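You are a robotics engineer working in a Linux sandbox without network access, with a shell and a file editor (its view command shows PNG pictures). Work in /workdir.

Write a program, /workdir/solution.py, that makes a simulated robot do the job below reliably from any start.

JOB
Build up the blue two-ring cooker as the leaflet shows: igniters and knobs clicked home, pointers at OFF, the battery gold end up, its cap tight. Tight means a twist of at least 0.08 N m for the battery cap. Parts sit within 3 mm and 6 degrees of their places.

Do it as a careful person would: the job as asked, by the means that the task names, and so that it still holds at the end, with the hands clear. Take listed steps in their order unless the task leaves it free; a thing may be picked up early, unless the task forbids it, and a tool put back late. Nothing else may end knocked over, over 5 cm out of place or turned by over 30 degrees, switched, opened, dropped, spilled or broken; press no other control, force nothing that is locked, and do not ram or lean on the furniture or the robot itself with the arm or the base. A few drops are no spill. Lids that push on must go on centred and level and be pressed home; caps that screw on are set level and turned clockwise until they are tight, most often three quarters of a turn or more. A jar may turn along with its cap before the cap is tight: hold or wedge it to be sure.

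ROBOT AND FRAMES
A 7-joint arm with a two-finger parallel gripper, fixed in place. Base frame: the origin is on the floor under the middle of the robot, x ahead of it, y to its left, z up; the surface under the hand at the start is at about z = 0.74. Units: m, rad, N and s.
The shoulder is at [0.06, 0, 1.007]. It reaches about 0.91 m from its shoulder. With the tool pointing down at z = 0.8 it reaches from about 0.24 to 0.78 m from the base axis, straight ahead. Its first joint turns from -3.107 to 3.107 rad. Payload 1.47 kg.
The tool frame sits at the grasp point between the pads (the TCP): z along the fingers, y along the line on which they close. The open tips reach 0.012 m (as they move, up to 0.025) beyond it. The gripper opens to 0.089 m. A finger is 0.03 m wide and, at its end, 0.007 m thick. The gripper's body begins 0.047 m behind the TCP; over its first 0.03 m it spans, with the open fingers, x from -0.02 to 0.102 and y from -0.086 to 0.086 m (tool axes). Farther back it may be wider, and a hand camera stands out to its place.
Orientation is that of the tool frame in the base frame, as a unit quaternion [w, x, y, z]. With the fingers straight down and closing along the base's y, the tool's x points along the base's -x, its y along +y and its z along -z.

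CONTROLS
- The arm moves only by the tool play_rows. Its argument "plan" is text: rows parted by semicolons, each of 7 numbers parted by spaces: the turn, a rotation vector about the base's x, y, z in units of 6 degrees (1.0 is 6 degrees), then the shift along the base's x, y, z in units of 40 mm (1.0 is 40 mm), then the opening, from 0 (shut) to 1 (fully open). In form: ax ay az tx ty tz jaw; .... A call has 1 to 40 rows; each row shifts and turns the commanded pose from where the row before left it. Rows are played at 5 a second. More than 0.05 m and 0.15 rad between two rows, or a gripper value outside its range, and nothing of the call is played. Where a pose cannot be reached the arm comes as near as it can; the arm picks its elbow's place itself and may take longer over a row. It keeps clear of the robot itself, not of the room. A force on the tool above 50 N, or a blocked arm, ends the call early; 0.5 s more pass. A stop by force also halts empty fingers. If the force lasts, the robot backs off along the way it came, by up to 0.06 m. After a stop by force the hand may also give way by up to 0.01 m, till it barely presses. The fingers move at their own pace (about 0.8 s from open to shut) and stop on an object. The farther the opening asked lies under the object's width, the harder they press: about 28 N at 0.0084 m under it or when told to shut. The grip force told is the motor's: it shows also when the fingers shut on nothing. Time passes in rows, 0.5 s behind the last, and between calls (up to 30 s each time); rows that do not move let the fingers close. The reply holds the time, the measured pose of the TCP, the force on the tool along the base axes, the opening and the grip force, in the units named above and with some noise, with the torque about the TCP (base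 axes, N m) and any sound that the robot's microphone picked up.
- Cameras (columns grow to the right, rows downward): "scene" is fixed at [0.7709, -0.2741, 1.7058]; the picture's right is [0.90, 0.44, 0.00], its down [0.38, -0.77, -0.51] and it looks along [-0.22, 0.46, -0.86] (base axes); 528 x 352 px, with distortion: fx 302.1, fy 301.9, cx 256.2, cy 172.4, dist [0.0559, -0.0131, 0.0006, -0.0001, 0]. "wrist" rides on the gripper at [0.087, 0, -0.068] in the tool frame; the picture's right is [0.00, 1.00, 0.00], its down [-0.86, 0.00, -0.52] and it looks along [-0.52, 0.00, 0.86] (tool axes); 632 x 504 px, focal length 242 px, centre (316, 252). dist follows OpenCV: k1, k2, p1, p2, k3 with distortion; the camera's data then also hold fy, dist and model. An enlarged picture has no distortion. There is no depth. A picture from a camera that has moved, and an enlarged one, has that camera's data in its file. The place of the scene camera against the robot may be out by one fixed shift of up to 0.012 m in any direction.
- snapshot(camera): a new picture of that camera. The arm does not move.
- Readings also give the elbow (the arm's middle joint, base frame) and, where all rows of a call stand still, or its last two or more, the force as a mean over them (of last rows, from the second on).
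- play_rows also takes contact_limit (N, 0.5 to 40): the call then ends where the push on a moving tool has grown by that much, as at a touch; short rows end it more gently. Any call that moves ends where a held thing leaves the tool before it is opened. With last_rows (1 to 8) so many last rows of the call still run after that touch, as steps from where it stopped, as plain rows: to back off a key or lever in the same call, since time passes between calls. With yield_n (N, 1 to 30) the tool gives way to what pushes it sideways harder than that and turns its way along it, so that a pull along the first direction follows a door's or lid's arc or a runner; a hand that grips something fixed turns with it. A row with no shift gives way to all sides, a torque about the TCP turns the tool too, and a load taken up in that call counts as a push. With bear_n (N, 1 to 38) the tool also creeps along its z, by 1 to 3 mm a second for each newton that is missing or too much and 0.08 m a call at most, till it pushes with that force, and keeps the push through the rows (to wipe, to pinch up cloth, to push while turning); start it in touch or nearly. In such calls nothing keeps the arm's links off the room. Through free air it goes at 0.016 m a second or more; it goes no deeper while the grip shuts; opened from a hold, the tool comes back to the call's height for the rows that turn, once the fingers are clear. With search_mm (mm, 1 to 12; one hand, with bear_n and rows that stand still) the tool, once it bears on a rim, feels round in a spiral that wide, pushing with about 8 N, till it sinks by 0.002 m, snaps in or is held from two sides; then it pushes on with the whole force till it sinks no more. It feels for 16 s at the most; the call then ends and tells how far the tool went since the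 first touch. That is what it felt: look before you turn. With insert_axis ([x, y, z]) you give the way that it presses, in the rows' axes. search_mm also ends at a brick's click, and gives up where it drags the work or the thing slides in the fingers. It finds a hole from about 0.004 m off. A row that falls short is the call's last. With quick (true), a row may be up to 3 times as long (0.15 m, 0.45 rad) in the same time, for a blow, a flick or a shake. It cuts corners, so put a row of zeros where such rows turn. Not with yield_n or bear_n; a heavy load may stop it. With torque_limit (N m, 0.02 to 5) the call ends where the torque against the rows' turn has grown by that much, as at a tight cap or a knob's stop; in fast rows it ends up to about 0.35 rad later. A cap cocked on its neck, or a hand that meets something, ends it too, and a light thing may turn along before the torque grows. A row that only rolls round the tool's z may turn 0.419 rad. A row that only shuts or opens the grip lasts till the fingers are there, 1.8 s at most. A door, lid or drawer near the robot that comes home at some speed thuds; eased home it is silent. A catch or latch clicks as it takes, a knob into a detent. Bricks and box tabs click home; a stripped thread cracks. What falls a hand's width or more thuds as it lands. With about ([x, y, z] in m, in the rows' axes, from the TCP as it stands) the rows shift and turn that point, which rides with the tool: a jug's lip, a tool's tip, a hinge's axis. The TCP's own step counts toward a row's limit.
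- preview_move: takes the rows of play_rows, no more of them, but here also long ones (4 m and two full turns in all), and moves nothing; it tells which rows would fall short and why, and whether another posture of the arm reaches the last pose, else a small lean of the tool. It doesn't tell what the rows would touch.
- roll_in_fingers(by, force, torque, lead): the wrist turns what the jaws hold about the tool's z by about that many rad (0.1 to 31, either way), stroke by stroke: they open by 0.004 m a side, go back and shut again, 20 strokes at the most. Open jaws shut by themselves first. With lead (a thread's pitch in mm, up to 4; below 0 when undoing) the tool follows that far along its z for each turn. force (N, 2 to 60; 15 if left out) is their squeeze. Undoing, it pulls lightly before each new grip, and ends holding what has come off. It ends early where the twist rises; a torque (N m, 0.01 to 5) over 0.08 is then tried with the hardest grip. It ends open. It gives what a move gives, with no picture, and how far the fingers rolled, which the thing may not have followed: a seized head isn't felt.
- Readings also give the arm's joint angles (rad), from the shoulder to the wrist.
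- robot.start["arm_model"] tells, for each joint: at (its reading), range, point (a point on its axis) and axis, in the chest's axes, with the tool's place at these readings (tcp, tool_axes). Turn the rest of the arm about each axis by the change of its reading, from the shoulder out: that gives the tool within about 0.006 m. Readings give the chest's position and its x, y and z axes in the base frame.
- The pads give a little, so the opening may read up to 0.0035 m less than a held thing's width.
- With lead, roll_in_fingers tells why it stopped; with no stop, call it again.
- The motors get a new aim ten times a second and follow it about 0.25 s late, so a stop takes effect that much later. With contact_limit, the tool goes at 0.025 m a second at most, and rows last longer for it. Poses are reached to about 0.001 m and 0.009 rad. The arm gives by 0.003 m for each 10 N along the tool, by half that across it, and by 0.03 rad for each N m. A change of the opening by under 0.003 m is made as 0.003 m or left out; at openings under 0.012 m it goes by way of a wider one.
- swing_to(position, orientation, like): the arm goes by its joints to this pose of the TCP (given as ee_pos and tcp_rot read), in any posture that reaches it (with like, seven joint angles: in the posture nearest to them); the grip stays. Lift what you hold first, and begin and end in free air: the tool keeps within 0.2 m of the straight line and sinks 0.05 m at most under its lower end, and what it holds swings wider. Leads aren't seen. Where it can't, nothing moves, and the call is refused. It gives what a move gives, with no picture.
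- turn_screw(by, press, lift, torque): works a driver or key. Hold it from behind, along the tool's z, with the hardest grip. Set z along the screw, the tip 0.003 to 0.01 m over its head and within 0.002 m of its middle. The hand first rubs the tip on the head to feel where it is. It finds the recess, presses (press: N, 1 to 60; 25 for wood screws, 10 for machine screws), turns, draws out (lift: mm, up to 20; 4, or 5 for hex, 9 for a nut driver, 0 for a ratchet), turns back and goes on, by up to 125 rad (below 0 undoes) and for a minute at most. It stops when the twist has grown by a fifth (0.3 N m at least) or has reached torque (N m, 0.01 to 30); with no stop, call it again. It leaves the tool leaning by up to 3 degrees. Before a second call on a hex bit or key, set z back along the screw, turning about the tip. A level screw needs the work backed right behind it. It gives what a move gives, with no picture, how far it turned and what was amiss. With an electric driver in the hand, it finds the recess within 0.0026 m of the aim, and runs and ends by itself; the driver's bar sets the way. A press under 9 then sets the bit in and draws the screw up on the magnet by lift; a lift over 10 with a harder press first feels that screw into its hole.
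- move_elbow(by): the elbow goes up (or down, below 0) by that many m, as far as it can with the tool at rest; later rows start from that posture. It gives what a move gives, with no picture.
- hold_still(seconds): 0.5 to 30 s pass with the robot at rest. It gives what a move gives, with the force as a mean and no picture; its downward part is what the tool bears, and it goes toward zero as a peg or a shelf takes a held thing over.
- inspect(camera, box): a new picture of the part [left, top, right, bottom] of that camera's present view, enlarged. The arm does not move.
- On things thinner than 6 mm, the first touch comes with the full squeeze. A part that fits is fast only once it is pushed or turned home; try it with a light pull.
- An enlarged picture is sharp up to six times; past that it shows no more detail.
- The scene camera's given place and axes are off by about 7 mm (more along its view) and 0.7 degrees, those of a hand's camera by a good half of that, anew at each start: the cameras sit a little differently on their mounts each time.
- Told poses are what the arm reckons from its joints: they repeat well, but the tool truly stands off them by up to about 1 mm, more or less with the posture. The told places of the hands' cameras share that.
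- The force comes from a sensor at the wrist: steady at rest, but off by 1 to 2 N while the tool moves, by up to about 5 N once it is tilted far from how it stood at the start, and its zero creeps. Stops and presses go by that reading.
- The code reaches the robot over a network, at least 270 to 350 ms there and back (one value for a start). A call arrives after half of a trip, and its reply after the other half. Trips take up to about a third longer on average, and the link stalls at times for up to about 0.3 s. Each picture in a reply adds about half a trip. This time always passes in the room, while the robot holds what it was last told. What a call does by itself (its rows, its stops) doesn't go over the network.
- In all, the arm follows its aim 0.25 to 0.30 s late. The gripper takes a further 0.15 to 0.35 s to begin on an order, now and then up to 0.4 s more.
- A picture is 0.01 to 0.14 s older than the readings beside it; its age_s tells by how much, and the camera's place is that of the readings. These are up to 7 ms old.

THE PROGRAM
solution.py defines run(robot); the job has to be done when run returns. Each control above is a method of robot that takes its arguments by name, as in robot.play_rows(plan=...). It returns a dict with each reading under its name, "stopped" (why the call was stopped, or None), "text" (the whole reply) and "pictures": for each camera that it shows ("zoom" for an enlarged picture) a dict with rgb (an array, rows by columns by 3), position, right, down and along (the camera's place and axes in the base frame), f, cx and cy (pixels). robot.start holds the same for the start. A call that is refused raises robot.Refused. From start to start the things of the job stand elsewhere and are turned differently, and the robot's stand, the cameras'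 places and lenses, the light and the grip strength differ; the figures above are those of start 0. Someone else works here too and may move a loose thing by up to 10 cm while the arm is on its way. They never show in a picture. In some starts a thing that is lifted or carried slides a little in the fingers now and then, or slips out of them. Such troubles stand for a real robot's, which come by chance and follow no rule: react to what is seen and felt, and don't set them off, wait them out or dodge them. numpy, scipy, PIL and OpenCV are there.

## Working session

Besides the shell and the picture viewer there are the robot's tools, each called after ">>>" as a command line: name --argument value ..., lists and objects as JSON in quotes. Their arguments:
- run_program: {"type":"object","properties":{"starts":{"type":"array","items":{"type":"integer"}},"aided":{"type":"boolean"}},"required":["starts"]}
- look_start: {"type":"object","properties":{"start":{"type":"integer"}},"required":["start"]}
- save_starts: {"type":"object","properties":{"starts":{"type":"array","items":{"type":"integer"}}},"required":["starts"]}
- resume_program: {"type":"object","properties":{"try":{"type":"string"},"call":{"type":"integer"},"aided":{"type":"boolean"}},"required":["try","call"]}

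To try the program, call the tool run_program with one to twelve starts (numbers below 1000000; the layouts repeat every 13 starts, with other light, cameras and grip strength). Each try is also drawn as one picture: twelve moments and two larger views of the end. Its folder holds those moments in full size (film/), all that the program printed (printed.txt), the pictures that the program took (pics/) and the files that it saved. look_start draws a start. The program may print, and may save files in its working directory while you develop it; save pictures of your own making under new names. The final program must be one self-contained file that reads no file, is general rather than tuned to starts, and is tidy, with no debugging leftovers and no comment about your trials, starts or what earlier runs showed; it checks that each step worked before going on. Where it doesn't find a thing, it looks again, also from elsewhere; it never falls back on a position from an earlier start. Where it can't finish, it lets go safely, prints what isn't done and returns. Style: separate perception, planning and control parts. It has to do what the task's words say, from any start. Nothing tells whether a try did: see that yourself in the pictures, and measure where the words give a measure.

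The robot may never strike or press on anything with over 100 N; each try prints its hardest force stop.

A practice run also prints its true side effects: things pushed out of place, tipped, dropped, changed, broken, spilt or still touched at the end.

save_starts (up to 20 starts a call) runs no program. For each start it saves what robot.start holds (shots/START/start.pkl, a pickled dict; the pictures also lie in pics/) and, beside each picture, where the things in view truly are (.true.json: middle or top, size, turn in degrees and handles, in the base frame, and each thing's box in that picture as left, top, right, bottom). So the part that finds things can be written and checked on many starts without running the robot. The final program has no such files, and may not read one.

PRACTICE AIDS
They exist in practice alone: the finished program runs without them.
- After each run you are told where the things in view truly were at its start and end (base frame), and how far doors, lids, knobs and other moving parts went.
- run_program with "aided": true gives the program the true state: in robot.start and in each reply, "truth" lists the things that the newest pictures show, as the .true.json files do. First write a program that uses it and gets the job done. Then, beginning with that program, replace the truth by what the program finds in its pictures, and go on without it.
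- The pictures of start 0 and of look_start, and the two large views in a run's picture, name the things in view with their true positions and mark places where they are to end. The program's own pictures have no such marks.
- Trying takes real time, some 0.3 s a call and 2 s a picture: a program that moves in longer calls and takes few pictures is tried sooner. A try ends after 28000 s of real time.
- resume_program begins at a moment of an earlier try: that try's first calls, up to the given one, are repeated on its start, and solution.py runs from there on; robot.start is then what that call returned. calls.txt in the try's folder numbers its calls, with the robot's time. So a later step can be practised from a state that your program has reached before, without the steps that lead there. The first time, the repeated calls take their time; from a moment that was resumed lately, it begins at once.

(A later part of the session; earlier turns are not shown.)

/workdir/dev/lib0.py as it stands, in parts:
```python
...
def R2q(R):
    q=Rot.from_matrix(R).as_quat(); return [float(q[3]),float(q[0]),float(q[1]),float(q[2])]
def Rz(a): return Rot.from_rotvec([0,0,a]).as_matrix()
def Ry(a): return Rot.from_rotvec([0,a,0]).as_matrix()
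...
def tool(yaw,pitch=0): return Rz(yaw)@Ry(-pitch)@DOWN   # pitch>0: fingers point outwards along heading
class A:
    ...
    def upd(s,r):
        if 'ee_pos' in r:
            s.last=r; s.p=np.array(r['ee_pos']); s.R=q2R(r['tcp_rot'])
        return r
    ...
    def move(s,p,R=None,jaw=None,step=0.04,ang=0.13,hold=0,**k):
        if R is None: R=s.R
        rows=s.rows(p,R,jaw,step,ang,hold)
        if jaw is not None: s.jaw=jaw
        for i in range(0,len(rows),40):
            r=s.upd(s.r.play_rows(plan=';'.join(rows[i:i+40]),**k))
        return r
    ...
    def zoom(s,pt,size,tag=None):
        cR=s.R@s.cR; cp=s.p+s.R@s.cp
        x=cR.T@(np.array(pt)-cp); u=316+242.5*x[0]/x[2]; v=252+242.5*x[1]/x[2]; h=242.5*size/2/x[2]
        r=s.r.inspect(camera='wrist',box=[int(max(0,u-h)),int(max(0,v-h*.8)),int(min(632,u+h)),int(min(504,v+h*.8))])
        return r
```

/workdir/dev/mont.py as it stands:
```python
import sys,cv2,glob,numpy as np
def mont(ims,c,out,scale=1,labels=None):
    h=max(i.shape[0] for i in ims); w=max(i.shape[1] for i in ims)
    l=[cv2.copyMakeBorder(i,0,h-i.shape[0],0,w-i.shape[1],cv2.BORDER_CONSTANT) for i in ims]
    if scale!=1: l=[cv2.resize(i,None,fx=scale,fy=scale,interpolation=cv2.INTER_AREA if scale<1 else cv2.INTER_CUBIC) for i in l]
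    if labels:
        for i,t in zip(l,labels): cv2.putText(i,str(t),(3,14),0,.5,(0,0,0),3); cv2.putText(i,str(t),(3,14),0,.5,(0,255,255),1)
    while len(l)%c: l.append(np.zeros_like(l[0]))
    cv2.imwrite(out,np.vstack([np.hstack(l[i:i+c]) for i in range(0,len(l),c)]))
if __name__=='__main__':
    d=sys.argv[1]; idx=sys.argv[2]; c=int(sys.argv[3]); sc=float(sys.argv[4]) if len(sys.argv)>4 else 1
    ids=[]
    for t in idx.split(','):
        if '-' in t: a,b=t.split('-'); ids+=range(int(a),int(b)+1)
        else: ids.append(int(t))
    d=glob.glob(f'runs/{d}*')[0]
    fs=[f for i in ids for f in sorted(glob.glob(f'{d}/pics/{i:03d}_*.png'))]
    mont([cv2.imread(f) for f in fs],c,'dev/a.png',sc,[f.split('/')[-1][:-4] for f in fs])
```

View /workdir/dev/a.png

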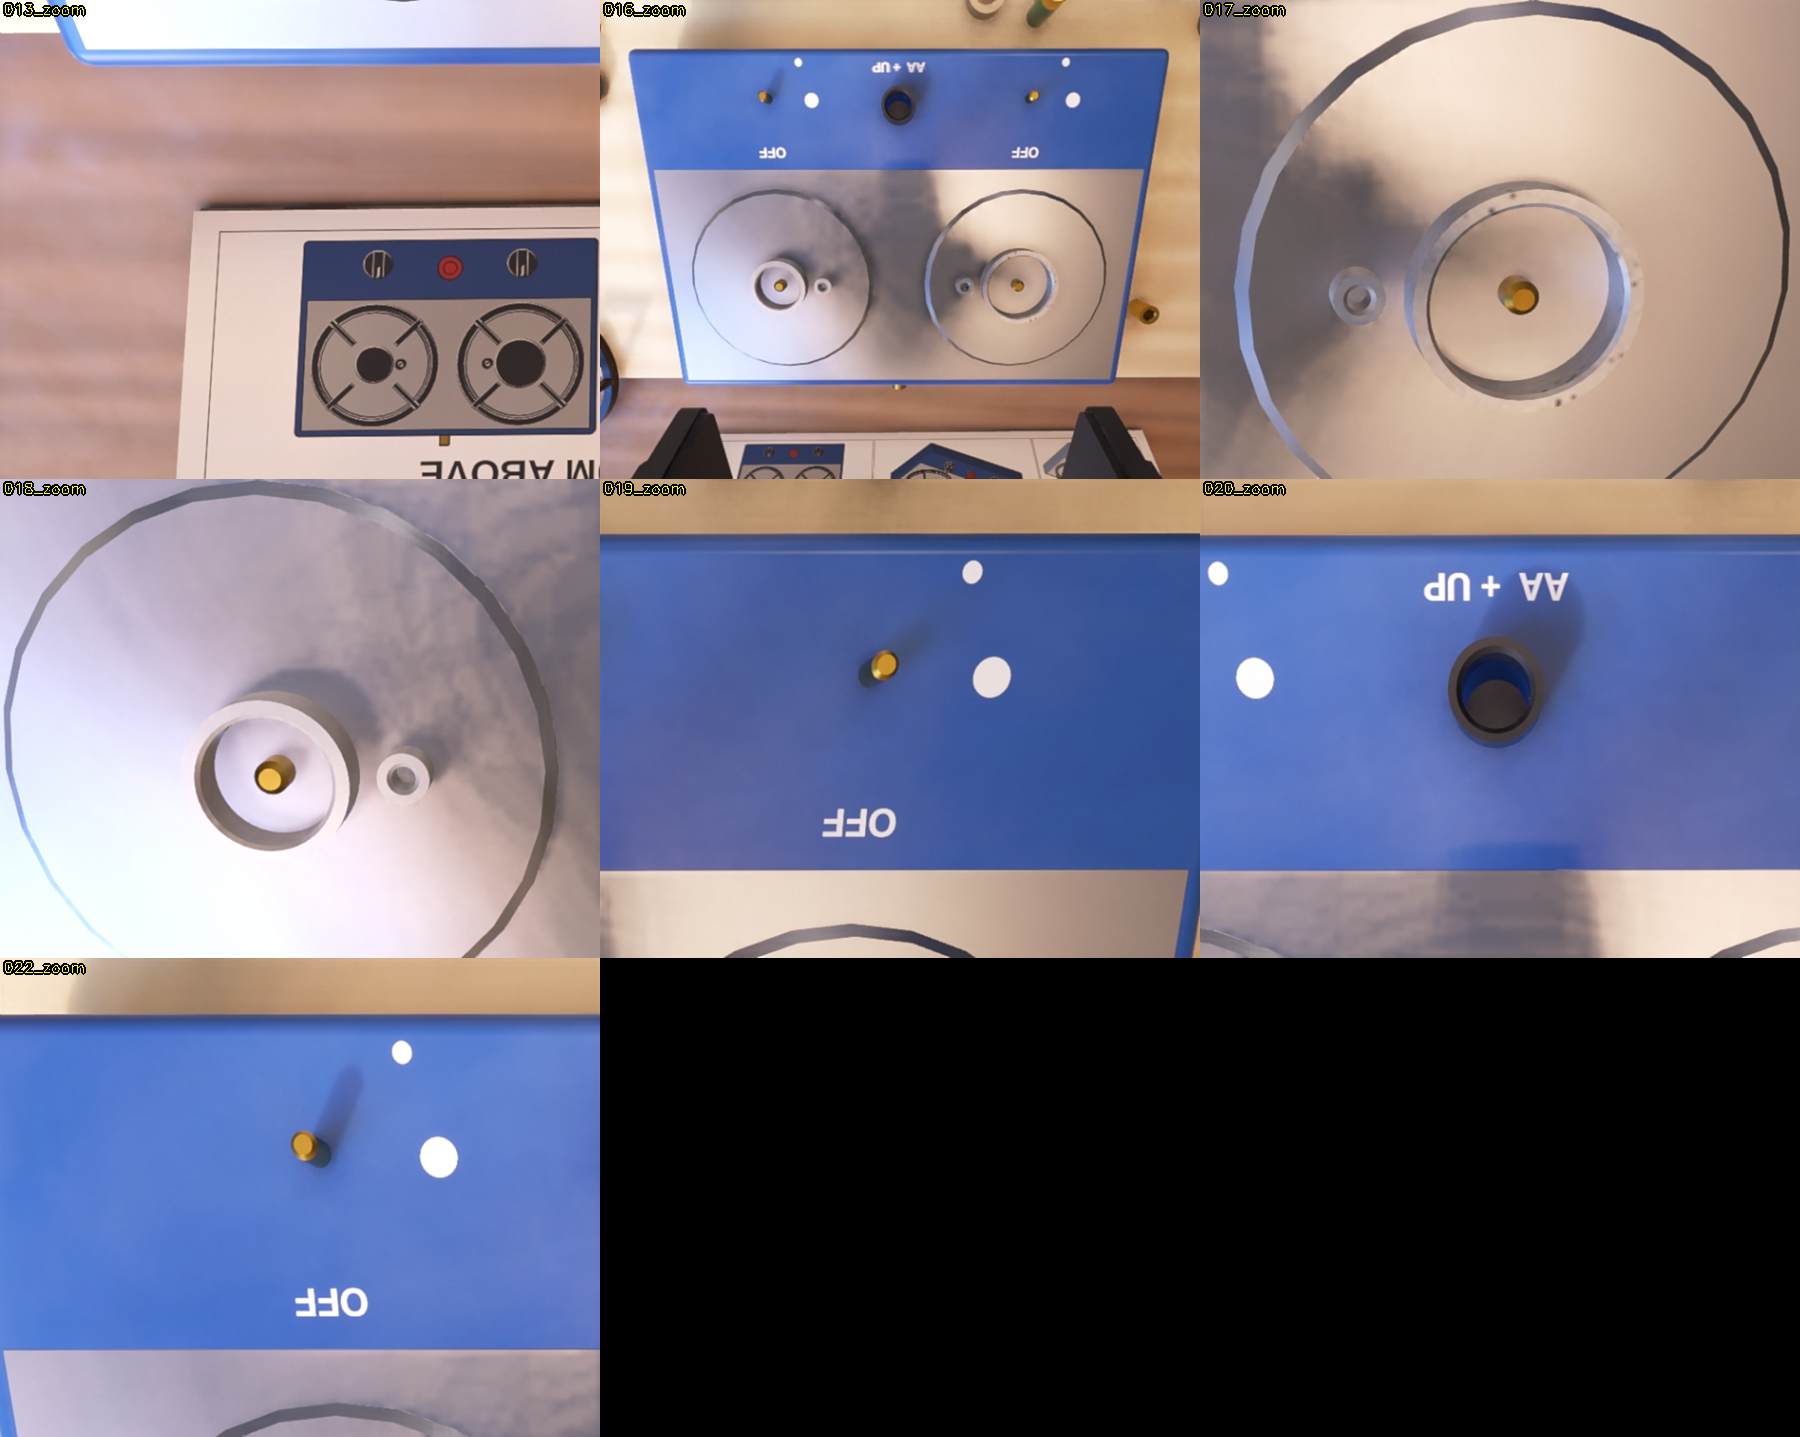

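```bash
cd /workdir; cat >> dev/lib0.py <<'EOF'
class Kin:
    def __init__(s,start):
        m=start['arm_model']; s.at=np.array(m['at']); s.rng=np.array(m['range'])
        o=np.array(start['chest position']); C=np.array(start['chest axes']).T
        s.pt=np.array(m['point'])@C.T+o; s.ax=np.array(m['axis'])@C.T; s.ax/=np.linalg.norm(s.ax,axis=1)[:,None]
        s.p0=C@np.array(m['tcp'])+o; s.R0=Rot.from_matrix(C@np.array(m['tool_axes']).T).as_matrix()
    def fk(s,q):
        R=np.eye(3); t=np.zeros(3); P=[];Ax=[]
        Rs=Rot.from_rotvec(s.ax*(np.array(q)-s.at)[:,None]).as_matrix()
        for i in range(7):
            P.append(R@s.pt[i]+t); Ax.append(R@s.ax[i])
            t=t+R@(s.pt[i]-Rs[i]@s.pt[i]); R=R@Rs[i]
        return R@s.p0+t,R@s.R0,np.array(P),np.array(Ax)
    def ik(s,p,R,q0,pref=None,it=80):
        q=np.array(q0,float)
        for k in range(it):
            fp,fR,P,Ax=s.fk(q)
            e=np.r_[p-fp,0.3*Rot.from_matrix(R@fR.T).as_rotvec()]
            J=np.vstack([np.cross(Ax,fp-P).T,0.3*Ax.T])
            Ji=J.T@np.linalg.inv(J@J.T+1e-4*np.eye(6))
            dq=Ji@e
            if k<it-15:
                g=np.zeros(7); g[2]=-q[2]*0.3
                dq+=(np.eye(7)-Ji@J)@g
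            elif np.linalg.norm(e)<1e-5: break
            q=np.clip(q+dq*min(1,0.4/(np.abs(dq).max()+1e-9)),s.rng[:,0]+.03,s.rng[:,1]-.03)
        return q,np.linalg.norm(e)
    def best(s,p,R):
        az=np.arctan2(p[1],p[0]-.06); out=[]
        for r in (-2.4,-.8,.8,2.4):
            q,e=s.ik(p,R,[az,0,0,1.4,0,1.2,r]); out.append((e>1e-3,abs(q[2])+abs(q[4])+.1*abs(q[6])+100*e,e,q))
        out.sort(key=lambda t:t[:2]); return out[0][3],out[0][2]
def swing(a,p,R):
    if not hasattr(a,'k'): a.k=Kin(a.r.start)
    q,e=a.k.best(np.array(p),R)
    if e>1e-3: print('unreach',p,e); return None
    try: r=a.upd(a.r.swing_to(position=[float(v) for v in p],orientation=R2q(R),like=[float(v) for v in q]))
    except a.r.Refused as ex: print('refused',ex); return None
    print('swing',q,np.array(r['joint angles']),a.p-p,r['clock'],r['stopped'])
    return r
EOF
cat dev/lib0.py > /tmp/t.py; cat >> /tmp/t.py <<'EOF'
st=pickle.load(open('shots/1/start.pkl','rb'))
k=Kin(st)
p,R,P,Ax=k.fk(np.zeros(7)); print(p,R,P,Ax,sep='\n')
print(k.fk([2.503, -0.935, -1.326, 1.667, -1.033, 1.382, -2.765])[0],[0.5506, 0.3108, 1.0771])
for yaw in (0,90,180):
  for r in (.22,.3,.5,.7,.78,.85,.9):
    o=[]
    for pit in (-60,-45,-30,-15,0,15,30,45,60):
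        R=Ry(-pit*D)@tool(yaw*D)
        q,e=k.best(np.array([r,0,.78]),R); o.append('%5.0f'%(e*1000))
    print(yaw,r,*o)
EOF
python3 /tmp/t.py
```

```text
[-0.0409  0.0001  1.8892]
[[-1.     -0.0001  0.0001]
 [ 0.0001 -1.     -0.    ]
 [ 0.0001 -0.      1.    ]]
[[ 0.0601  0.      1.0069]
 [ 0.0601  0.      1.0069]
 [ 0.0601 -0.      1.2999]
 [ 0.1126  0.      1.2999]
 [ 0.0352  0.      1.6424]
 [ 0.0352  0.      1.6424]
 [-0.0409  0.      1.7394]]
[[ 0.      0.      1.    ]
 [-0.      1.      0.    ]
 [ 0.0001 -0.0001  1.    ]
 [-0.      1.      0.    ]
 [ 0.0001  0.      1.    ]
 [ 0.0001  1.     -0.    ]
 [ 0.0001 -0.      1.    ]]
[0.5503 0.3116 1.0777] [0.5506, 0.3108, 1.0771]
0 0.22    16    33    25     5   148   214   248    55    54
0 0.3     9    21    34    24     3   104   490    93    57
0 0.5     5     6     8    12    13     2     1     2     0
0 0.7   160   113    60    12     5     1     0     0     0
0 0.78   230   170   126    71    16     2     0     0     0
0 0.85   297   223   183   128    73    25     1     0     0
0 0.9   330   278   212   152   107    62    22     0     0
90 0.22     0     0     0     0   154    66   247    40    91
90 0.3     0     0     0     0     0   109     2    68    38
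90 0.5     0     0     0     0     0     0     0     0     0
90 0.7   158   109    50     0     0     0     0     0     0
90 0.78   225   170   123    62     0     0     0     0     0
90 0.85   295   216   160   124    64     3     0     0     0
90 0.9   336   274   210   153   100    52     4     0     0
180 0.22     0     0     0     0   154    43   251   182   166
180 0.3     0     0     0     0     0   108   250    93    44
180 0.5     0     0     0     0     0     0     0     0     0
180 0.7   159   109    49     0     0     0     0     0     0
180 0.78   227   173   123    62     0     0     0     0     0
180 0.85   295   218   167   124    64     3     0     0     0
180 0.9   340   275   211   156   102    52     4     0     0
```

```bash
cd /workdir; sed -i 's/\[az,0,0,1.4,0,1.2,r\]/[az,0.3,0,1.5,0,1.3,r]/' dev/lib0.py; cat >> dev/lib0.py <<'EOF'
def look(a,pt,dist,az,el,roll=0):
    """camera at azimuth az, elevation el from the point; camera side up"""
    d=-np.array([np.cos(az)*np.cos(el),np.sin(az)*np.cos(el),np.sin(el)])
    right=np.array([np.sin(az),-np.cos(az),0.]); down=np.cross(d,right)
    cR=np.array([right,down,d]).T@Rz(roll)
    R=cR@a.cR.T; R=Rot.from_matrix(R).as_matrix()
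    return np.array(pt)-d*dist-R@a.cp,R
def go(a,p,R):
    if not hasattr(a,'k'): a.k=Kin(a.r.start)
    q,e=a.k.best(np.array(p),R)
    if e>1e-3: print('unreach',p,e); return None
    if a.p[2]<0.95: a.move([a.p[0],a.p[1],0.97])
    hi=np.array([p[0],p[1],max(p[2],0.97)])
    q2,e=a.k.best(hi,R)
    try: a.upd(a.r.swing_to(position=[float(v) for v in hi],orientation=R2q(R),like=[float(v) for v in q2]))
    except a.r.Refused as ex: print('refused',ex); return None
    r=a.move(p,R,hold=1)
    print('go',np.array(r['joint angles']),a.p-p,r['clock'],r['stopped'])
    return r
EOF
cat > dev/e2.py <<'EOF'
def run(robot):
    a=A(robot); shots=[]
    def z(tag,pt,size):
        try: r=a.zoom(pt,size)
        except Exception as e: print('zoomfail',tag,e); return
        shots.append(dict(tag=tag,pic=r['pictures']['zoom'],p=a.p.copy(),R=a.R.copy(),q=a.last['joint angles']))
    C=np.array([0.52,0.28,0.81]); ex=np.array([.7071,-.7071,0]); ey=np.array([.7071,.7071,0]); ez=np.array([0,0,1.])
    for az,el,roll,dist in [(45,85,180,.24),(45,85,90,.24),(45,85,-90,.24),(225,60,0,.24),(225,50,180,.24),(135,50,180,.26),(-45,50,180,.26),(225,30,180,.24)]:
        # roll 180: picture upright when the camera side is up
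        p,R=look(a,C-ey*.05,dist,az*D,el*D,roll*D)
        print(az,el,roll,p,R[:,2])
        if go(a,p,R) is None: continue
        z('all',C,0.42)
        for n,(x,y) in enumerate([(-.07,.03),(.07,.03),(-.09,-.09),(0,-.09),(.07,-.09)]):
            z('c%d'%n,C+ex*x+ey*y,0.10)
    pickle.dump(dict(shots=shots,cp=a.cp,cR=a.cR),open('shots.pkl','wb'))
    robot.inspect(camera='scene',box=[100,0,400,200])
EOF
cat dev/lib0.py dev/e2.py > solution.py
cat dev/lib0.py > /tmp/t.py; cat >> /tmp/t.py <<'EOF'
class Rb: start=pickle.load(open('shots/1/start.pkl','rb'))
a=A(Rb); k=Kin(Rb.start)
C=np.array([0.52,0.28,0.81]); ex=np.array([.7071,-.7071,0]); ey=np.array([.7071,.7071,0])
for az,el,roll,dist in [(45,85,180,.24),(45,85,0,.24),(45,85,90,.24),(45,85,-90,.24),(225,60,0,.24),(225,50,180,.24),(135,50,180,.26),(-45,50,180,.26),(-45,50,0,.26),(135,50,0,.26),(225,30,180,.24),(225,30,0,.24)]:
    p,R=look(a,C-ey*.05,dist,az*D,el*D,roll*D); print(az,el,roll,p,R[:,2],R[:,0],*k.best(p,R))
EOF
python3 /tmp/t.py
```

```text
45 85 180 [0.5201 0.2801 0.9436] [-0.4175 -0.4174 -0.8071] [-0.5711 -0.5703  0.5904] [ 0.6051  0.9887 -0.      0.6255 -0.1264  2.1474  2.927 ] 1.191045205245328e-11
45 85 0 [0.4661 0.2261 0.9502] [ 0.3121  0.312  -0.8974] [0.635  0.6341 0.4413] [ 0.4823 -0.241  -0.      2.5101  0.3061  0.452  -0.5498] 5.124615635007427e-10
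45 85 90 [0.466  0.2803 0.9469] [ 0.3134 -0.4189 -0.8522] [ 0.6364 -0.5734  0.5159] [ 0.8326  0.1643 -0.      1.9553 -0.5831  1.2023  1.8596] 1.620778737218719e-11
45 85 -90 [0.5202 0.226  0.9469] [-0.4188  0.3135 -0.8523] [-0.5726  0.6373  0.5158] [ 0.2605  0.4202 -0.      1.5681  0.4239  1.5212 -2.1719] 1.6482826550872403e-11
225 60 0 [0.4596 0.2195 0.9482] [-0.0147 -0.0146 -0.9998] [-0.7074 -0.7065  0.0207] [ 0.505  -0.0112 -0.      2.1051 -0.0064  1.0674  2.8651] 5.459607054591715e-11
225 50 180 [0.4014 0.1615 0.8906] [ 0.6694  0.6693 -0.3225] [0.2285 0.2276 0.9466] [-0.0617  0.4357 -0.0004  2.9949 -0.7975 -1.44   -0.2166] 5.4122018941506726e-08
135 50 180 [0.3924 0.337  0.906 ] [ 0.6693 -0.6694 -0.3225] [ 0.2276 -0.2285  0.9466] [ 1.257   0.5033  0.      1.8812 -1.006   1.6318  2.4825] 2.017584036274443e-11
-45 50 180 [0.5769 0.1523 0.906 ] [-0.6693  0.6694 -0.3225] [-0.2276  0.2285  0.9466] [-0.0635  1.1081  0.      0.8447  0.8371  2.1399 -2.3256] 8.05850651587133e-11
-45 50 0 [0.5355 0.1939 0.9552] [-0.1084  0.1083 -0.9882] [ 0.6983 -0.6992 -0.1532] [ 0.3289  0.2049 -0.      1.8128  0.1484  1.1958  1.0556] 1.600031591176645e-11
135 50 0 [0.4338 0.2954 0.9552] [ 0.1084 -0.1083 -0.9882] [-0.6983  0.6992 -0.1532] [ 0.7344  0.0281 -0.      2.0502 -0.1761  1.0619 -1.5352] 5.7635571055684154e-11
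225 30 180 [0.3869 0.147  0.8455] [0.707  0.7069 0.0207] [-0.0142 -0.015   0.9998] [-0.587   1.1872  0.3061  2.7856 -1.1671 -1.6281 -0.8508] 0.00011391770785362085
225 30 0 [0.4141 0.174  0.9119] [ 0.3408  0.3409 -0.8762] [-0.62   -0.6191 -0.482 ] [ 0.4474 -0.4263 -0.0002  2.8012  0.5183  0.3285  2.3485] 4.2778367235731204e-08
```

```bash
cd /workdir; sed -i 's/for az,el,roll,dist in .*/for az,el,roll,dist in [(45,85,0,.24),(45,85,90,.24),(45,85,-90,.24),(45,60,0,.24),(225,60,0,.24),(135,50,0,.26),(-45,50,0,.26),(-90,28,0,.28),(170,28,0,.28)]:/' dev/e2.py; cat dev/lib0.py dev/e2.py > solution.py
```

```text
(no output)
```

>>> run_program --starts '[1]' --aided true

```text
start 1: the program ran to its end; ended at 91 s after 78 calls; force stops 0; side effects: none; picture: runs/004_start1/film.png
truly, at the start (base frame, m): mixing tube middle [0.419, 0.469, 0.763], turned 104.0 degrees; large burner crown middle [0.146, 0.447, 0.761], turned -64.0 degrees; large burner cap middle [0.257, 0.426, 0.759], turned -45.0 degrees; round pan support middle [0.273, 0.625, 0.778], turned -108.0 degrees; mixing tube middle [0.701, -0.105, 0.763], turned 59.0 degrees; small burner crown middle [0.663, -0.149, 0.755], turned 36.0 degrees; small burner cap middle [0.61, 0.031, 0.759], turned -9.0 degrees; round pan support middle [0.837, 0.132, 0.779], turned -96.0 degrees; igniter battery middle [0.342, 0.24, 0.777], turned -2.0 degrees; spark igniter middle [0.233, 0.362, 0.756], turned 2.0 degrees; control knob middle [0.256, 0.281, 0.763], turned -3.0 degrees; spark igniter middle [0.518, 0.001, 0.744], turned -35.0 degrees; control knob middle [0.47, 0.047, 0.759], turned 147.0 degrees; battery cap middle [0.41, 0.069, 0.754], turned 145.0 degrees; two-ring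 cooker body middle [0.52, 0.28, 0.786], turned -45.0 degrees; birch plywood board middle [0.499, 0.258, 0.753], turned -45.0 degrees
truly, at the end (base frame, m): mixing tube middle [0.419, 0.469, 0.763], turned 104.0 degrees; large burner crown middle [0.146, 0.447, 0.761], turned -64.0 degrees; large burner cap middle [0.257, 0.426, 0.759], turned -45.0 degrees; round pan support middle [0.273, 0.625, 0.778], turned -108.0 degrees; mixing tube middle [0.701, -0.105, 0.763], turned 59.0 degrees; small burner crown middle [0.663, -0.149, 0.755], turned 36.0 degrees; small burner cap middle [0.61, 0.031, 0.759], turned -9.0 degrees; round pan support middle [0.837, 0.132, 0.779], turned -96.0 degrees; igniter battery middle [0.342, 0.24, 0.777], turned -2.0 degrees; spark igniter middle [0.233, 0.362, 0.756], turned 2.0 degrees; control knob middle [0.256, 0.281, 0.763], turned -3.0 degrees; spark igniter middle [0.518, 0.001, 0.744], turned -35.0 degrees; control knob middle [0.47, 0.047, 0.759], turned 147.0 degrees; battery cap middle [0.41, 0.069, 0.754], turned 145.0 degrees; two-ring cooker body middle [0.52, 0.28, 0.786], turned -45.0 degrees; birch plywood board middle [0.499, 0.258, 0.753], turned -45.0 degrees
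45 85 0 [0.4661 0.2261 0.9502] [ 0.3121  0.312  -0.8974]
go [ 0.473 -0.241  0.014  2.51   0.298  0.452 -0.541] [-0.0008  0.0007  0.0001] 4.7 None
45 85 90 [0.466  0.2803 0.9469] [ 0.3134 -0.4189 -0.8522]
go [ 0.845  0.166 -0.012  1.955 -0.583  1.203  1.861] [ 0.0001 -0.0002 -0.0005] 13.6 None
45 85 -90 [0.5202 0.226  0.9469] [-0.4188  0.3135 -0.8523]
go [ 0.23   0.417  0.038  1.574  0.412  1.51  -2.166] [-0.0001 -0.0002  0.0001] 25.5 None
45 60 0 [0.5097 0.2698 0.9482] [ 0.0147  0.0146 -0.9998]
go [ 0.604  0.183 -0.07   1.878  0.017  1.061 -0.251] [ 0.0003  0.0001 -0.0003] 35.2 None
225 60 0 [0.4596 0.2195 0.9482] [-0.0147 -0.0146 -0.9998]
go [ 0.625 -0.005 -0.124  2.1   -0.003  1.073  2.854] [ 0.0006 -0.0004 -0.0005] 46.4 None
135 50 0 [0.4338 0.2954 0.9552] [ 0.1084 -0.1083 -0.9882]
go [ 0.675  0.03   0.061  2.049 -0.185  1.066 -1.524] [-0.0001 -0.0007 -0.0001] 58.6 None
-45 50 0 [0.5355 0.1939 0.9552] [-0.1084  0.1083 -0.9882]
go [ 0.326  0.202 -0.002  1.82   0.152  1.189  1.052] [-0.0003 -0.0011 -0.0005] 67.9 None
-90 28 0 [0.4847 0.106  0.9271] [-0.0001  0.5123 -0.8588]
go [ 0.01  -0.056  0.     2.288  0.642  1.007  1.203] [ 0.0002 -0.0006 -0.0002] 75.3 None
170 28 0 [0.3481 0.2687 0.9271] [ 0.5045 -0.0889 -0.8588]
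go [ 0.902 -0.339  0.042  2.608 -0.714  0.757 -1.518] [ 0.0004 -0.0005 -0.0006] 86.3 None
```

```bash
cd /workdir; ls runs/004_start1 runs/004_start1/film; cat > /tmp/v.py <<'EOF'
import sys; sys.path.insert(0,'dev')
import pickle,cv2,glob
from mont import mont
f=glob.glob('runs/004_start1/**/shots.pkl',recursive=True)[0]; print(f)
S=pickle.load(open(f,'rb'))['shots']
ids=[43,44,45,46,47,49,50,51,52]
mont([S[i]['pic']['rgb'][...,::-1] for i in ids],3,'dev/a.png',.9,[f"{i} {S[i]['tag']}" for i in ids])
EOF
python3 /tmp/v.py
```

```text
runs/004_start1:
calls.txt
film
film.png
pics
printed.txt
shots.pkl
solution.py

runs/004_start1/film:
00_0s.png
01_5s.png
02_18s.png
03_24s.png
04_30s.png
05_45s.png
06_51s.png
07_67s.png
08_72s.png
09_77s.png
10_90s.png
11_91s.png
runs/004_start1/shots.pkl
```

View /workdir/dev/a.png

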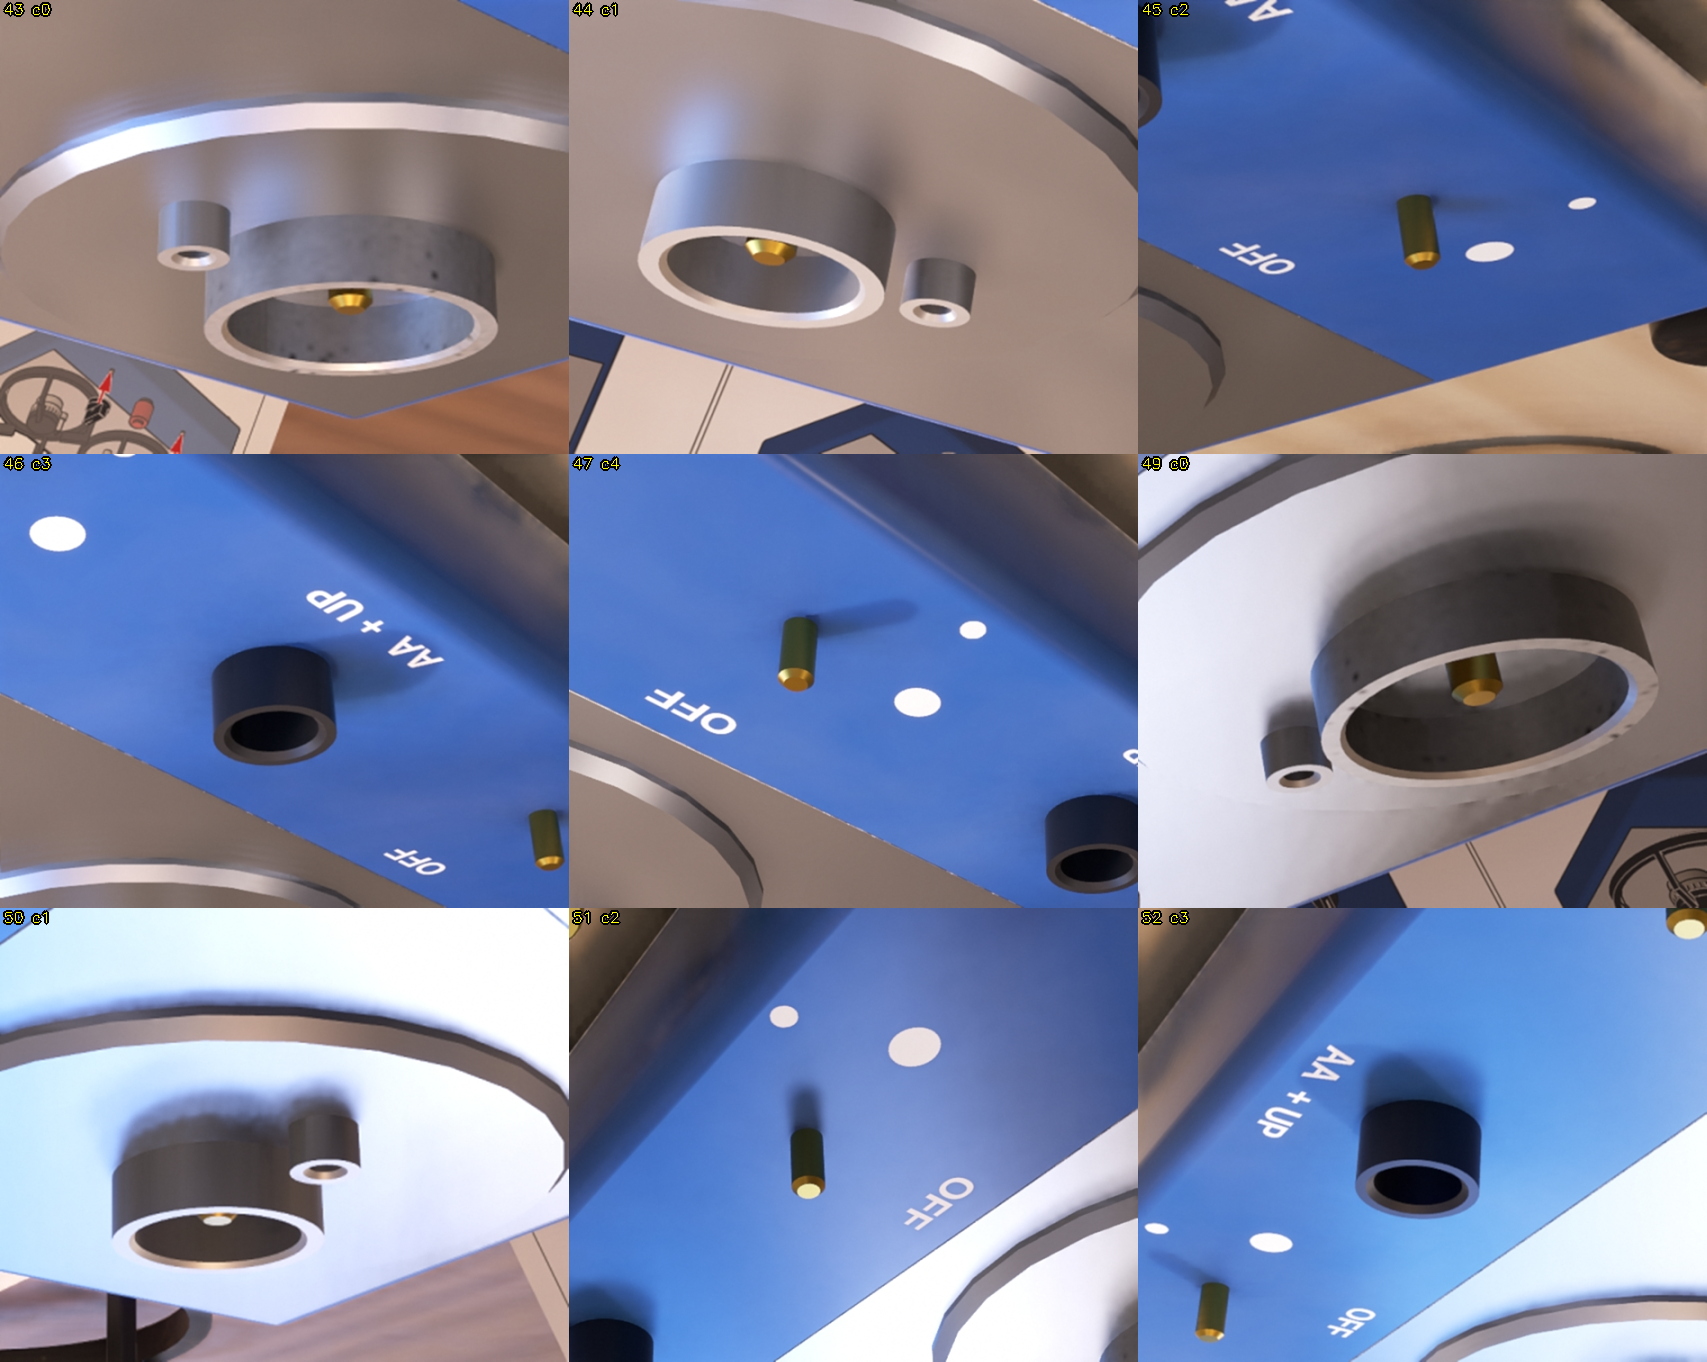

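View /workdir/runs/004_start1/film.png

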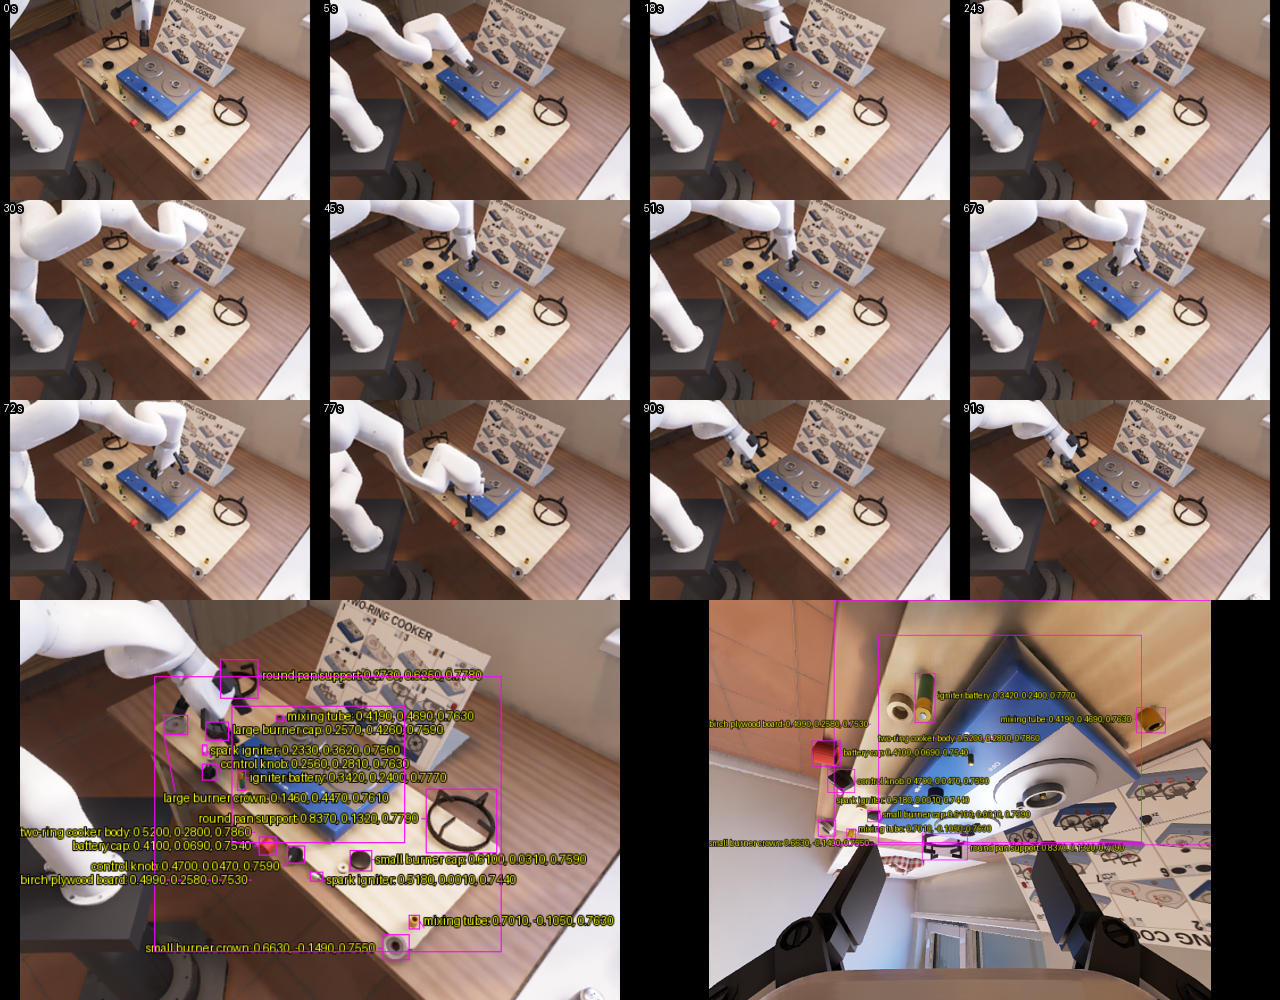

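```bash
cd /workdir; cat > dev/geo.py <<'EOF'
import numpy as np, cv2, pickle, glob, sys
from scipy.spatial.transform import Rotation as Rot
from scipy.optimize import least_squares
from scipy import ndimage as ndi
np.set_printoptions(precision=4, suppress=True, linewidth=160)
def load(run,name='shots.pkl'): return pickle.load(open(glob.glob(f'/workdir/runs/{run}*/{name}')[0],'rb'))
class Cam:
    def __init__(s,pic,h=np.zeros(7)):
        R=Rot.from_matrix(np.array([pic['right'],pic['down'],pic['along']]).T).as_matrix()
        s.p=np.array(pic['position'])+R@h[:3]; s.R=R@Rot.from_rotvec(h[3:6]).as_matrix()
        s.f=pic['f']*(1+(h[6] if len(h)>6 else 0)); s.c=np.array([pic['cx'],pic['cy']]); s.rgb=pic['rgb']
    def proj(s,X):
        x=(np.asarray(X)-s.p)@s.R; return s.f*x[...,:2]/x[...,2:]+s.c
    def ray(s,uv):
        uv=np.asarray(uv,float); d=np.concatenate([(uv-s.c)/s.f,np.ones(uv.shape[:-1]+(1,))],-1)@s.R.T; return d
    def plane(s,uv,z):
        d=s.ray(uv); return s.p+d*((z-s.p[2])/d[...,2:])
def dots(rgb):
    im=rgb.astype(np.float32); r=im[...,0]
    bg=cv2.morphologyEx(r,cv2.MORPH_OPEN,cv2.getStructuringElement(cv2.MORPH_ELLIPSE,(81,81)))
    m=((r-bg)>60).astype(np.uint8); out=[]
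    cs,_=cv2.findContours(m,cv2.RETR_EXTERNAL,cv2.CHAIN_APPROX_NONE)
    for c in cs:
        if len(c)<14: continue
        (x,y),(A,B),t=cv2.fitEllipse(c); ar=cv2.contourArea(c)
        if not .93<ar/(np.pi*A*B/4+1e-9)<1.05: continue
        mk=np.zeros_like(m); cv2.drawContours(mk,[c],-1,1,-1)
        if m[mk>0].mean()<.98: continue
        if c.min()<3 or c[...,0].max()>628 or c[...,1].max()>500: continue
        inn=im[cv2.erode(mk,np.ones((3,3)))>0]; 
        if len(inn)<3: continue
        inn=np.median(inn,0); d=cv2.dilate(mk,np.ones((7,7))); ring=np.median(im[(cv2.dilate(mk,np.ones((11,11)))>0)&(d==0)],0)
        if inn[2]<.8*inn[0] or ring[2]<1.3*ring[0]: continue
        w=np.clip((r-ring[0])/(inn[0]-ring[0]),0,1); w=np.clip((w-.25)*2,0,1)*d
        yy,xx=np.indices(w.shape); out.append(((w*xx).sum()/w.sum(),(w*yy).sum()/w.sum(),max(A,B)))
    return out
EOF
cat > /tmp/ba.py <<'EOF'
import sys; sys.path.insert(0,'dev')
from geo import *
Dd=load('004'); S=Dd['shots']
C=np.array([0.52,0.28,0]); E=np.array([[.70711,-.70711,0],[.70711,.70711,0],[0,0,1]])
obs=[]
for i,s in enumerate(S):
    c=Cam(s['pic'])
    for u,v,d in dots(c.rgb):
        X=c.plane([u,v],.805); l=E@(X-C); size=d/c.f*((X-c.p)@c.R[:,2])
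        if l[1]<-.06 and l[1]>-.135 and size>.003: obs.append((i,u,v,int(l[0]>-.02)*2+int(size<.0065),l,size))
for k in range(4): print(k,np.median([o[4] for o in obs if o[3]==k],0),np.median([o[5] for o in obs if o[3]==k]),sum(o[3]==k for o in obs))
X0=np.array([np.median([o[4] for o in obs if o[3]==k],0) for k in range(4)])
for usef,off in ((0,0),(1,0),(0,.5),(0,-.5)):
  def res(x):
    h=x[:7].copy(); h[6]*=usef; X=x[7:].reshape(4,3)@E+C; r=[]
    for i,u,v,k,*_ in obs:
        c=Cam(S[i]['pic'],h); r.append((c.proj(X[k])-[u+off,v+off])/c.f*((X[k]-c.p)@c.R[:,2])*1000)
    return np.ravel(r)
  o=least_squares(res,np.r_[np.zeros(7),X0.ravel()],loss='soft_l1',f_scale=.2)
  print(usef,off,'h',o.x[:7]*1000,'\n',o.x[7:].reshape(4,3)*1000,'rms',np.sqrt(np.mean(o.fun**2)),np.median(abs(o.fun)))
  if (usef,off)==(0,0):
    r=o.fun.reshape(-1,2); np.save('dev/h004.npy',o.x[:6])
    for g in range(9):
        m=[j for j,ob in enumerate(obs) if ob[0]//6==g]; print(g,len(m),r[m].mean(0),r[m].std(0))
EOF
python3 /tmp/ba.py
```

```text
0 [-0.1128 -0.0918  0.805 ] 0.00917218102404988 18
1 [-0.1047 -0.1132  0.805 ] 0.005008828356615834 16
2 [ 0.0555 -0.0912  0.805 ] 0.008955254231775659 23
3 [ 0.0627 -0.1128  0.805 ] 0.004953164628332912 19
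0 0 h [  0.787   -0.535    8.1558   6.814    2.5354   4.5349 -13.0358] 
 [[-107.7646  -90.6199  804.6102]
 [-100.9912 -111.5514  804.6949]
 [  54.8009  -90.8874  804.867 ]
 [  61.6072 -111.7091  804.8388]] rms 5.897755158746881 0.14743340876657432
0 6 [-0.0666  0.1681] [0.1429 0.1442]
1 8 [0.2351 0.0643] [0.136  0.1429]
2 9 [1.9157 4.8199] [ 5.5838 13.8209]
3 8 [ 0.0742 -0.0441] [0.21   0.4422]
4 8 [-0.0735 -0.2654] [0.0722 0.122 ]
5 9 [2.853  3.6932] [ 7.8161 10.3745]
6 9 [-1.4114 -3.6285] [ 3.6059 10.9073]
7 9 [-0.2909 -0.0727] [0.2745 0.1868]
8 10 [ 0.1243 -0.1035] [0.1767 0.128 ]
1 0 h [ 0.7722 -0.5955  7.3168  6.557   2.5702  4.4119  4.3344] 
 [[-107.7245  -90.6131  804.5179]
 [-100.9535 -111.538   804.6028]
 [  54.7683  -90.8435  804.8464]
 [  61.5802 -111.6541  804.8062]] rms 5.892659936256014 0.15322525602689469
0 0.5 h [  0.6981  -0.8186   5.6932   6.5253   2.1359   3.9384 -93.4641] 
 [[-108.8468  -91.1156  804.5652]
 [-101.9911 -112.2384  804.633 ]
 [  55.405   -91.2672  804.8147]
 [  62.2812 -112.3001  804.7979]] rms 5.943266087020784 0.1103941946125471
0 -0.5 h [ 0.7791 -0.1095 14.0493  7.7598  3.303   5.0909 66.9523] 
 [[-105.1694  -89.5677  804.6309]
 [ -98.5729 -110.0289  804.7344]
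 [  53.4329  -89.9404  804.9155]
 [  60.1031 -110.2512  804.8716]] rms 5.773095722617396 0.24044579922065307
```

```bash
cd /workdir; sed -i "s/s.c=np.array(\[pic\['cx'\],pic\['cy'\]\])/s.c=np.array([pic['cx'],pic['cy']])-.5/" dev/geo.py
cat > /tmp/ba.py <<'EOF'
import sys; sys.path.insert(0,'dev')
from geo import *
from lib0 import Kin
Dd=load('004'); S=Dd['shots']; K=Kin(pickle.load(open('shots/1/start.pkl','rb')))
C=np.array([0.52,0.28,0]); E=np.array([[.70711,-.70711,0],[.70711,.70711,0],[0,0,1]])
obs=[]
X0=np.array([[-.1128,-.0918,.805],[-.1047,-.1132,.805],[.0555,-.0912,.805],[.0627,-.1128,.805]])
for i,s in enumerate(S):
    c=Cam(s['pic']); s['P'],s['A']=K.fk(s['q'])[2:]
    for u,v,d in dots(c.rgb):
        X=c.plane([u,v],.805); l=E@(X-C); size=d/c.f*((X-c.p)@c.R[:,2]); k=np.argmin(np.linalg.norm(X0-l,axis=1))
        if np.linalg.norm(X0[k]-l)<.011 and size>.003: obs.append((i,u,v,k,l,size))
for usej in (0,1):
  def cam(i,x):
    c=Cam(S[i]['pic'],x[:6]); dq=x[18:]*usej
    c.p=c.p+(np.cross(S[i]['A'],c.p-S[i]['P'])*dq[:,None]).sum(0); c.R=Rot.from_rotvec(dq@S[i]['A']).as_matrix()@c.R
    return c
  def res(x):
    X=x[6:18].reshape(4,3)@E+C; r=[]
    for i,u,v,k,*_ in obs:
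        c=cam(i,x); r.append((c.proj(X[k])-[u,v])/c.f*((X[k]-c.p)@c.R[:,2])*1000)
    return np.r_[np.ravel(r),x[18:]*30]
  o=least_squares(res,np.r_[np.zeros(6),X0.ravel(),np.zeros(7)],loss='soft_l1',f_scale=.2)
  print(usej,'h',o.x[:6]*1000,'\n',o.x[6:18].reshape(4,3)*1000,'rms',np.sqrt(np.mean(o.fun**2)),np.median(abs(o.fun)),o.x[18:]*1000)
  r=o.fun[:-7].reshape(-1,2)
  for g in range(9):
        m=[j for j,ob in enumerate(obs) if ob[0]//6==g]; print(g,len(m),r[m].mean(0),r[m].std(0))
  if usej:
    pickle.dump([cam(i,o.x) for i in range(len(S))],open('dev/cams004.pkl','wb')); np.save('dev/h004.npy',o.x)
EOF
python3 /tmp/ba.py
```

```text
0 h [ 0.8314 -1.216  -2.2962  5.1464  1.7174  4.4613] 
 [[-112.4424  -92.3873  804.6169]
 [-105.3727 -114.1596  804.6771]
 [  57.2148  -92.5867  804.7095]
 [  64.2573 -114.3502  804.735 ]] rms 0.16440758227267518 0.06930366110332288 [0. 0. 0. 0. 0. 0. 0.]
0 6 [-0.0711  0.0641] [0.0318 0.0411]
1 8 [ 0.1177 -0.036 ] [0.0542 0.0338]
2 8 [ 0.0519 -0.0675] [0.0257 0.0742]
3 8 [ 0.0971 -0.1854] [0.0521 0.5491]
4 8 [-0.0508 -0.0284] [0.0532 0.0256]
5 8 [-0.0305  0.0675] [0.0297 0.0397]
6 8 [-0.0833  0.2352] [0.0311 0.0262]
7 9 [-0.1152 -0.0814] [0.0694 0.054 ]
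8 10 [ 0.0669 -0.0789] [0.0552 0.018 ]
1 h [ 0.3673 -1.3029 -1.2681  5.0714  3.7931  1.2707] 
 [[-111.8433  -92.475   804.5512]
 [-104.7773 -114.171   804.6027]
 [  57.22    -92.4735  804.6946]
 [  64.2659 -114.1546  804.7057]] rms 0.1605470053921595 0.06293711359586239 [ 0.1153 -1.1612 -0.6015  1.0078  0.2149 -0.5315  1.8705]
0 6 [-0.107   0.0707] [0.023  0.0109]
1 8 [ 0.0674 -0.0213] [0.0737 0.0607]
2 8 [ 0.023  -0.0415] [0.0527 0.0775]
3 8 [ 0.101  -0.2196] [0.0451 0.5477]
4 8 [-0.0652 -0.0728] [0.0555 0.0258]
5 8 [0.0012 0.0046] [0.0253 0.0351]
6 8 [-0.0569  0.1908] [0.0333 0.0255]
7 9 [-0.0796 -0.0893] [0.0858 0.0304]
8 10 [0.0801 0.0053] [0.0537 0.0124]
```

```bash
cd /workdir; cat > dev/e3.py <<'EOF'
def run(robot):
    a=A(robot); shots=[]
    def z(tag,pt,size):
        try: r=a.zoom(pt,size)
        except Exception as e: print('zoomfail',tag,e); return
        shots.append(dict(tag=tag,pic=r['pictures']['zoom'],p=a.p.copy(),R=a.R.copy(),q=a.last['joint angles']))
    groups=[[('tube',[0.419,0.469,0.763],.05),('supL',[0.273,0.625,0.778],.22)],
            [('crownL',[0.146,0.447,0.761],.09),('capL',[0.257,0.426,0.759],.09),('ign',[0.233,0.362,0.756],.05)],
            [('knob',[0.256,0.281,0.763],.06),('bat',[0.342,0.24,0.777],.09),('ign',[0.233,0.362,0.756],.05)],
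            [('bcap',[0.41,0.069,0.754],.06),('knob2',[0.47,0.047,0.759],.06),('ign2',[0.518,0.001,0.744],.05)],
            [('capS',[0.61,0.031,0.759],.08),('crownS',[0.663,-0.149,0.755],.08),('tube2',[0.701,-0.105,0.763],.05)],
            [('supS',[0.837,0.132,0.779],.22)]]
    for g in groups:
        c=np.mean([t[1] for t in g],0); b=np.arctan2(c[1],c[0]-.06)/D; far=np.linalg.norm(c[:2])>.8
        for az,el,roll,dist in ([(b+180,65,180,.26),(b+180,40,180,.26),(b+130,35,0,.28),(b-130,35,0,.28)] if far else [(b,80,0,.22),(b+100,50,0,.23),(b-100,32,0,.27),(b+170,32,0,.27)]):
            p,R=look(a,c,dist,az*D,el*D,roll*D)
            if go(a,p,R) is None: continue
            for t in g: z(*t)
    R=tool(45*D+np.pi); go(a,[.45,.1,.97],R)
    for j in (1,.7,.4,.2,.1,0):
        a.move(a.p,jaw=j,hold=6); print(j,a.last['finger_gap'],a.last['grasp_force'])
        r=robot.inspect(camera='wrist',box=[200,270,432,456]); shots.append(dict(tag='fing%g'%j,pic=r['pictures']['zoom'],p=a.p.copy(),R=a.R.copy(),gap=a.last['finger_gap']))
    sc=robot.start['pictures']['scene']
    for yaw,j in ((-10,1),(80,1),(80,0.1),(-10,0.1)):
        go(a,[.5,-.2,1.15],tool(yaw*D+np.pi)); a.move(a.p,jaw=j,hold=6)
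        x=np.array([sc['right'],sc['down'],sc['along']])@(a.p+[0,0,.06]-sc['position']); u=sc['cx']+sc['f']*x[0]/x[2]; v=sc['cy']+sc['f']*x[1]/x[2]
        r=robot.inspect(camera='scene',box=[int(u-90),int(v-60),int(u+90),int(v+60)]); shots.append(dict(tag='hand',pic=r['pictures']['zoom'],p=a.p.copy(),R=a.R.copy(),gap=a.last['finger_gap']))
    pickle.dump(dict(shots=shots,cp=a.cp,cR=a.cR),open('shots.pkl','wb'))
EOF
sed -i "s/    print('go',np.array.*//" dev/lib0.py
cat dev/lib0.py dev/e3.py > solution.py
```

```text
(no output)
```

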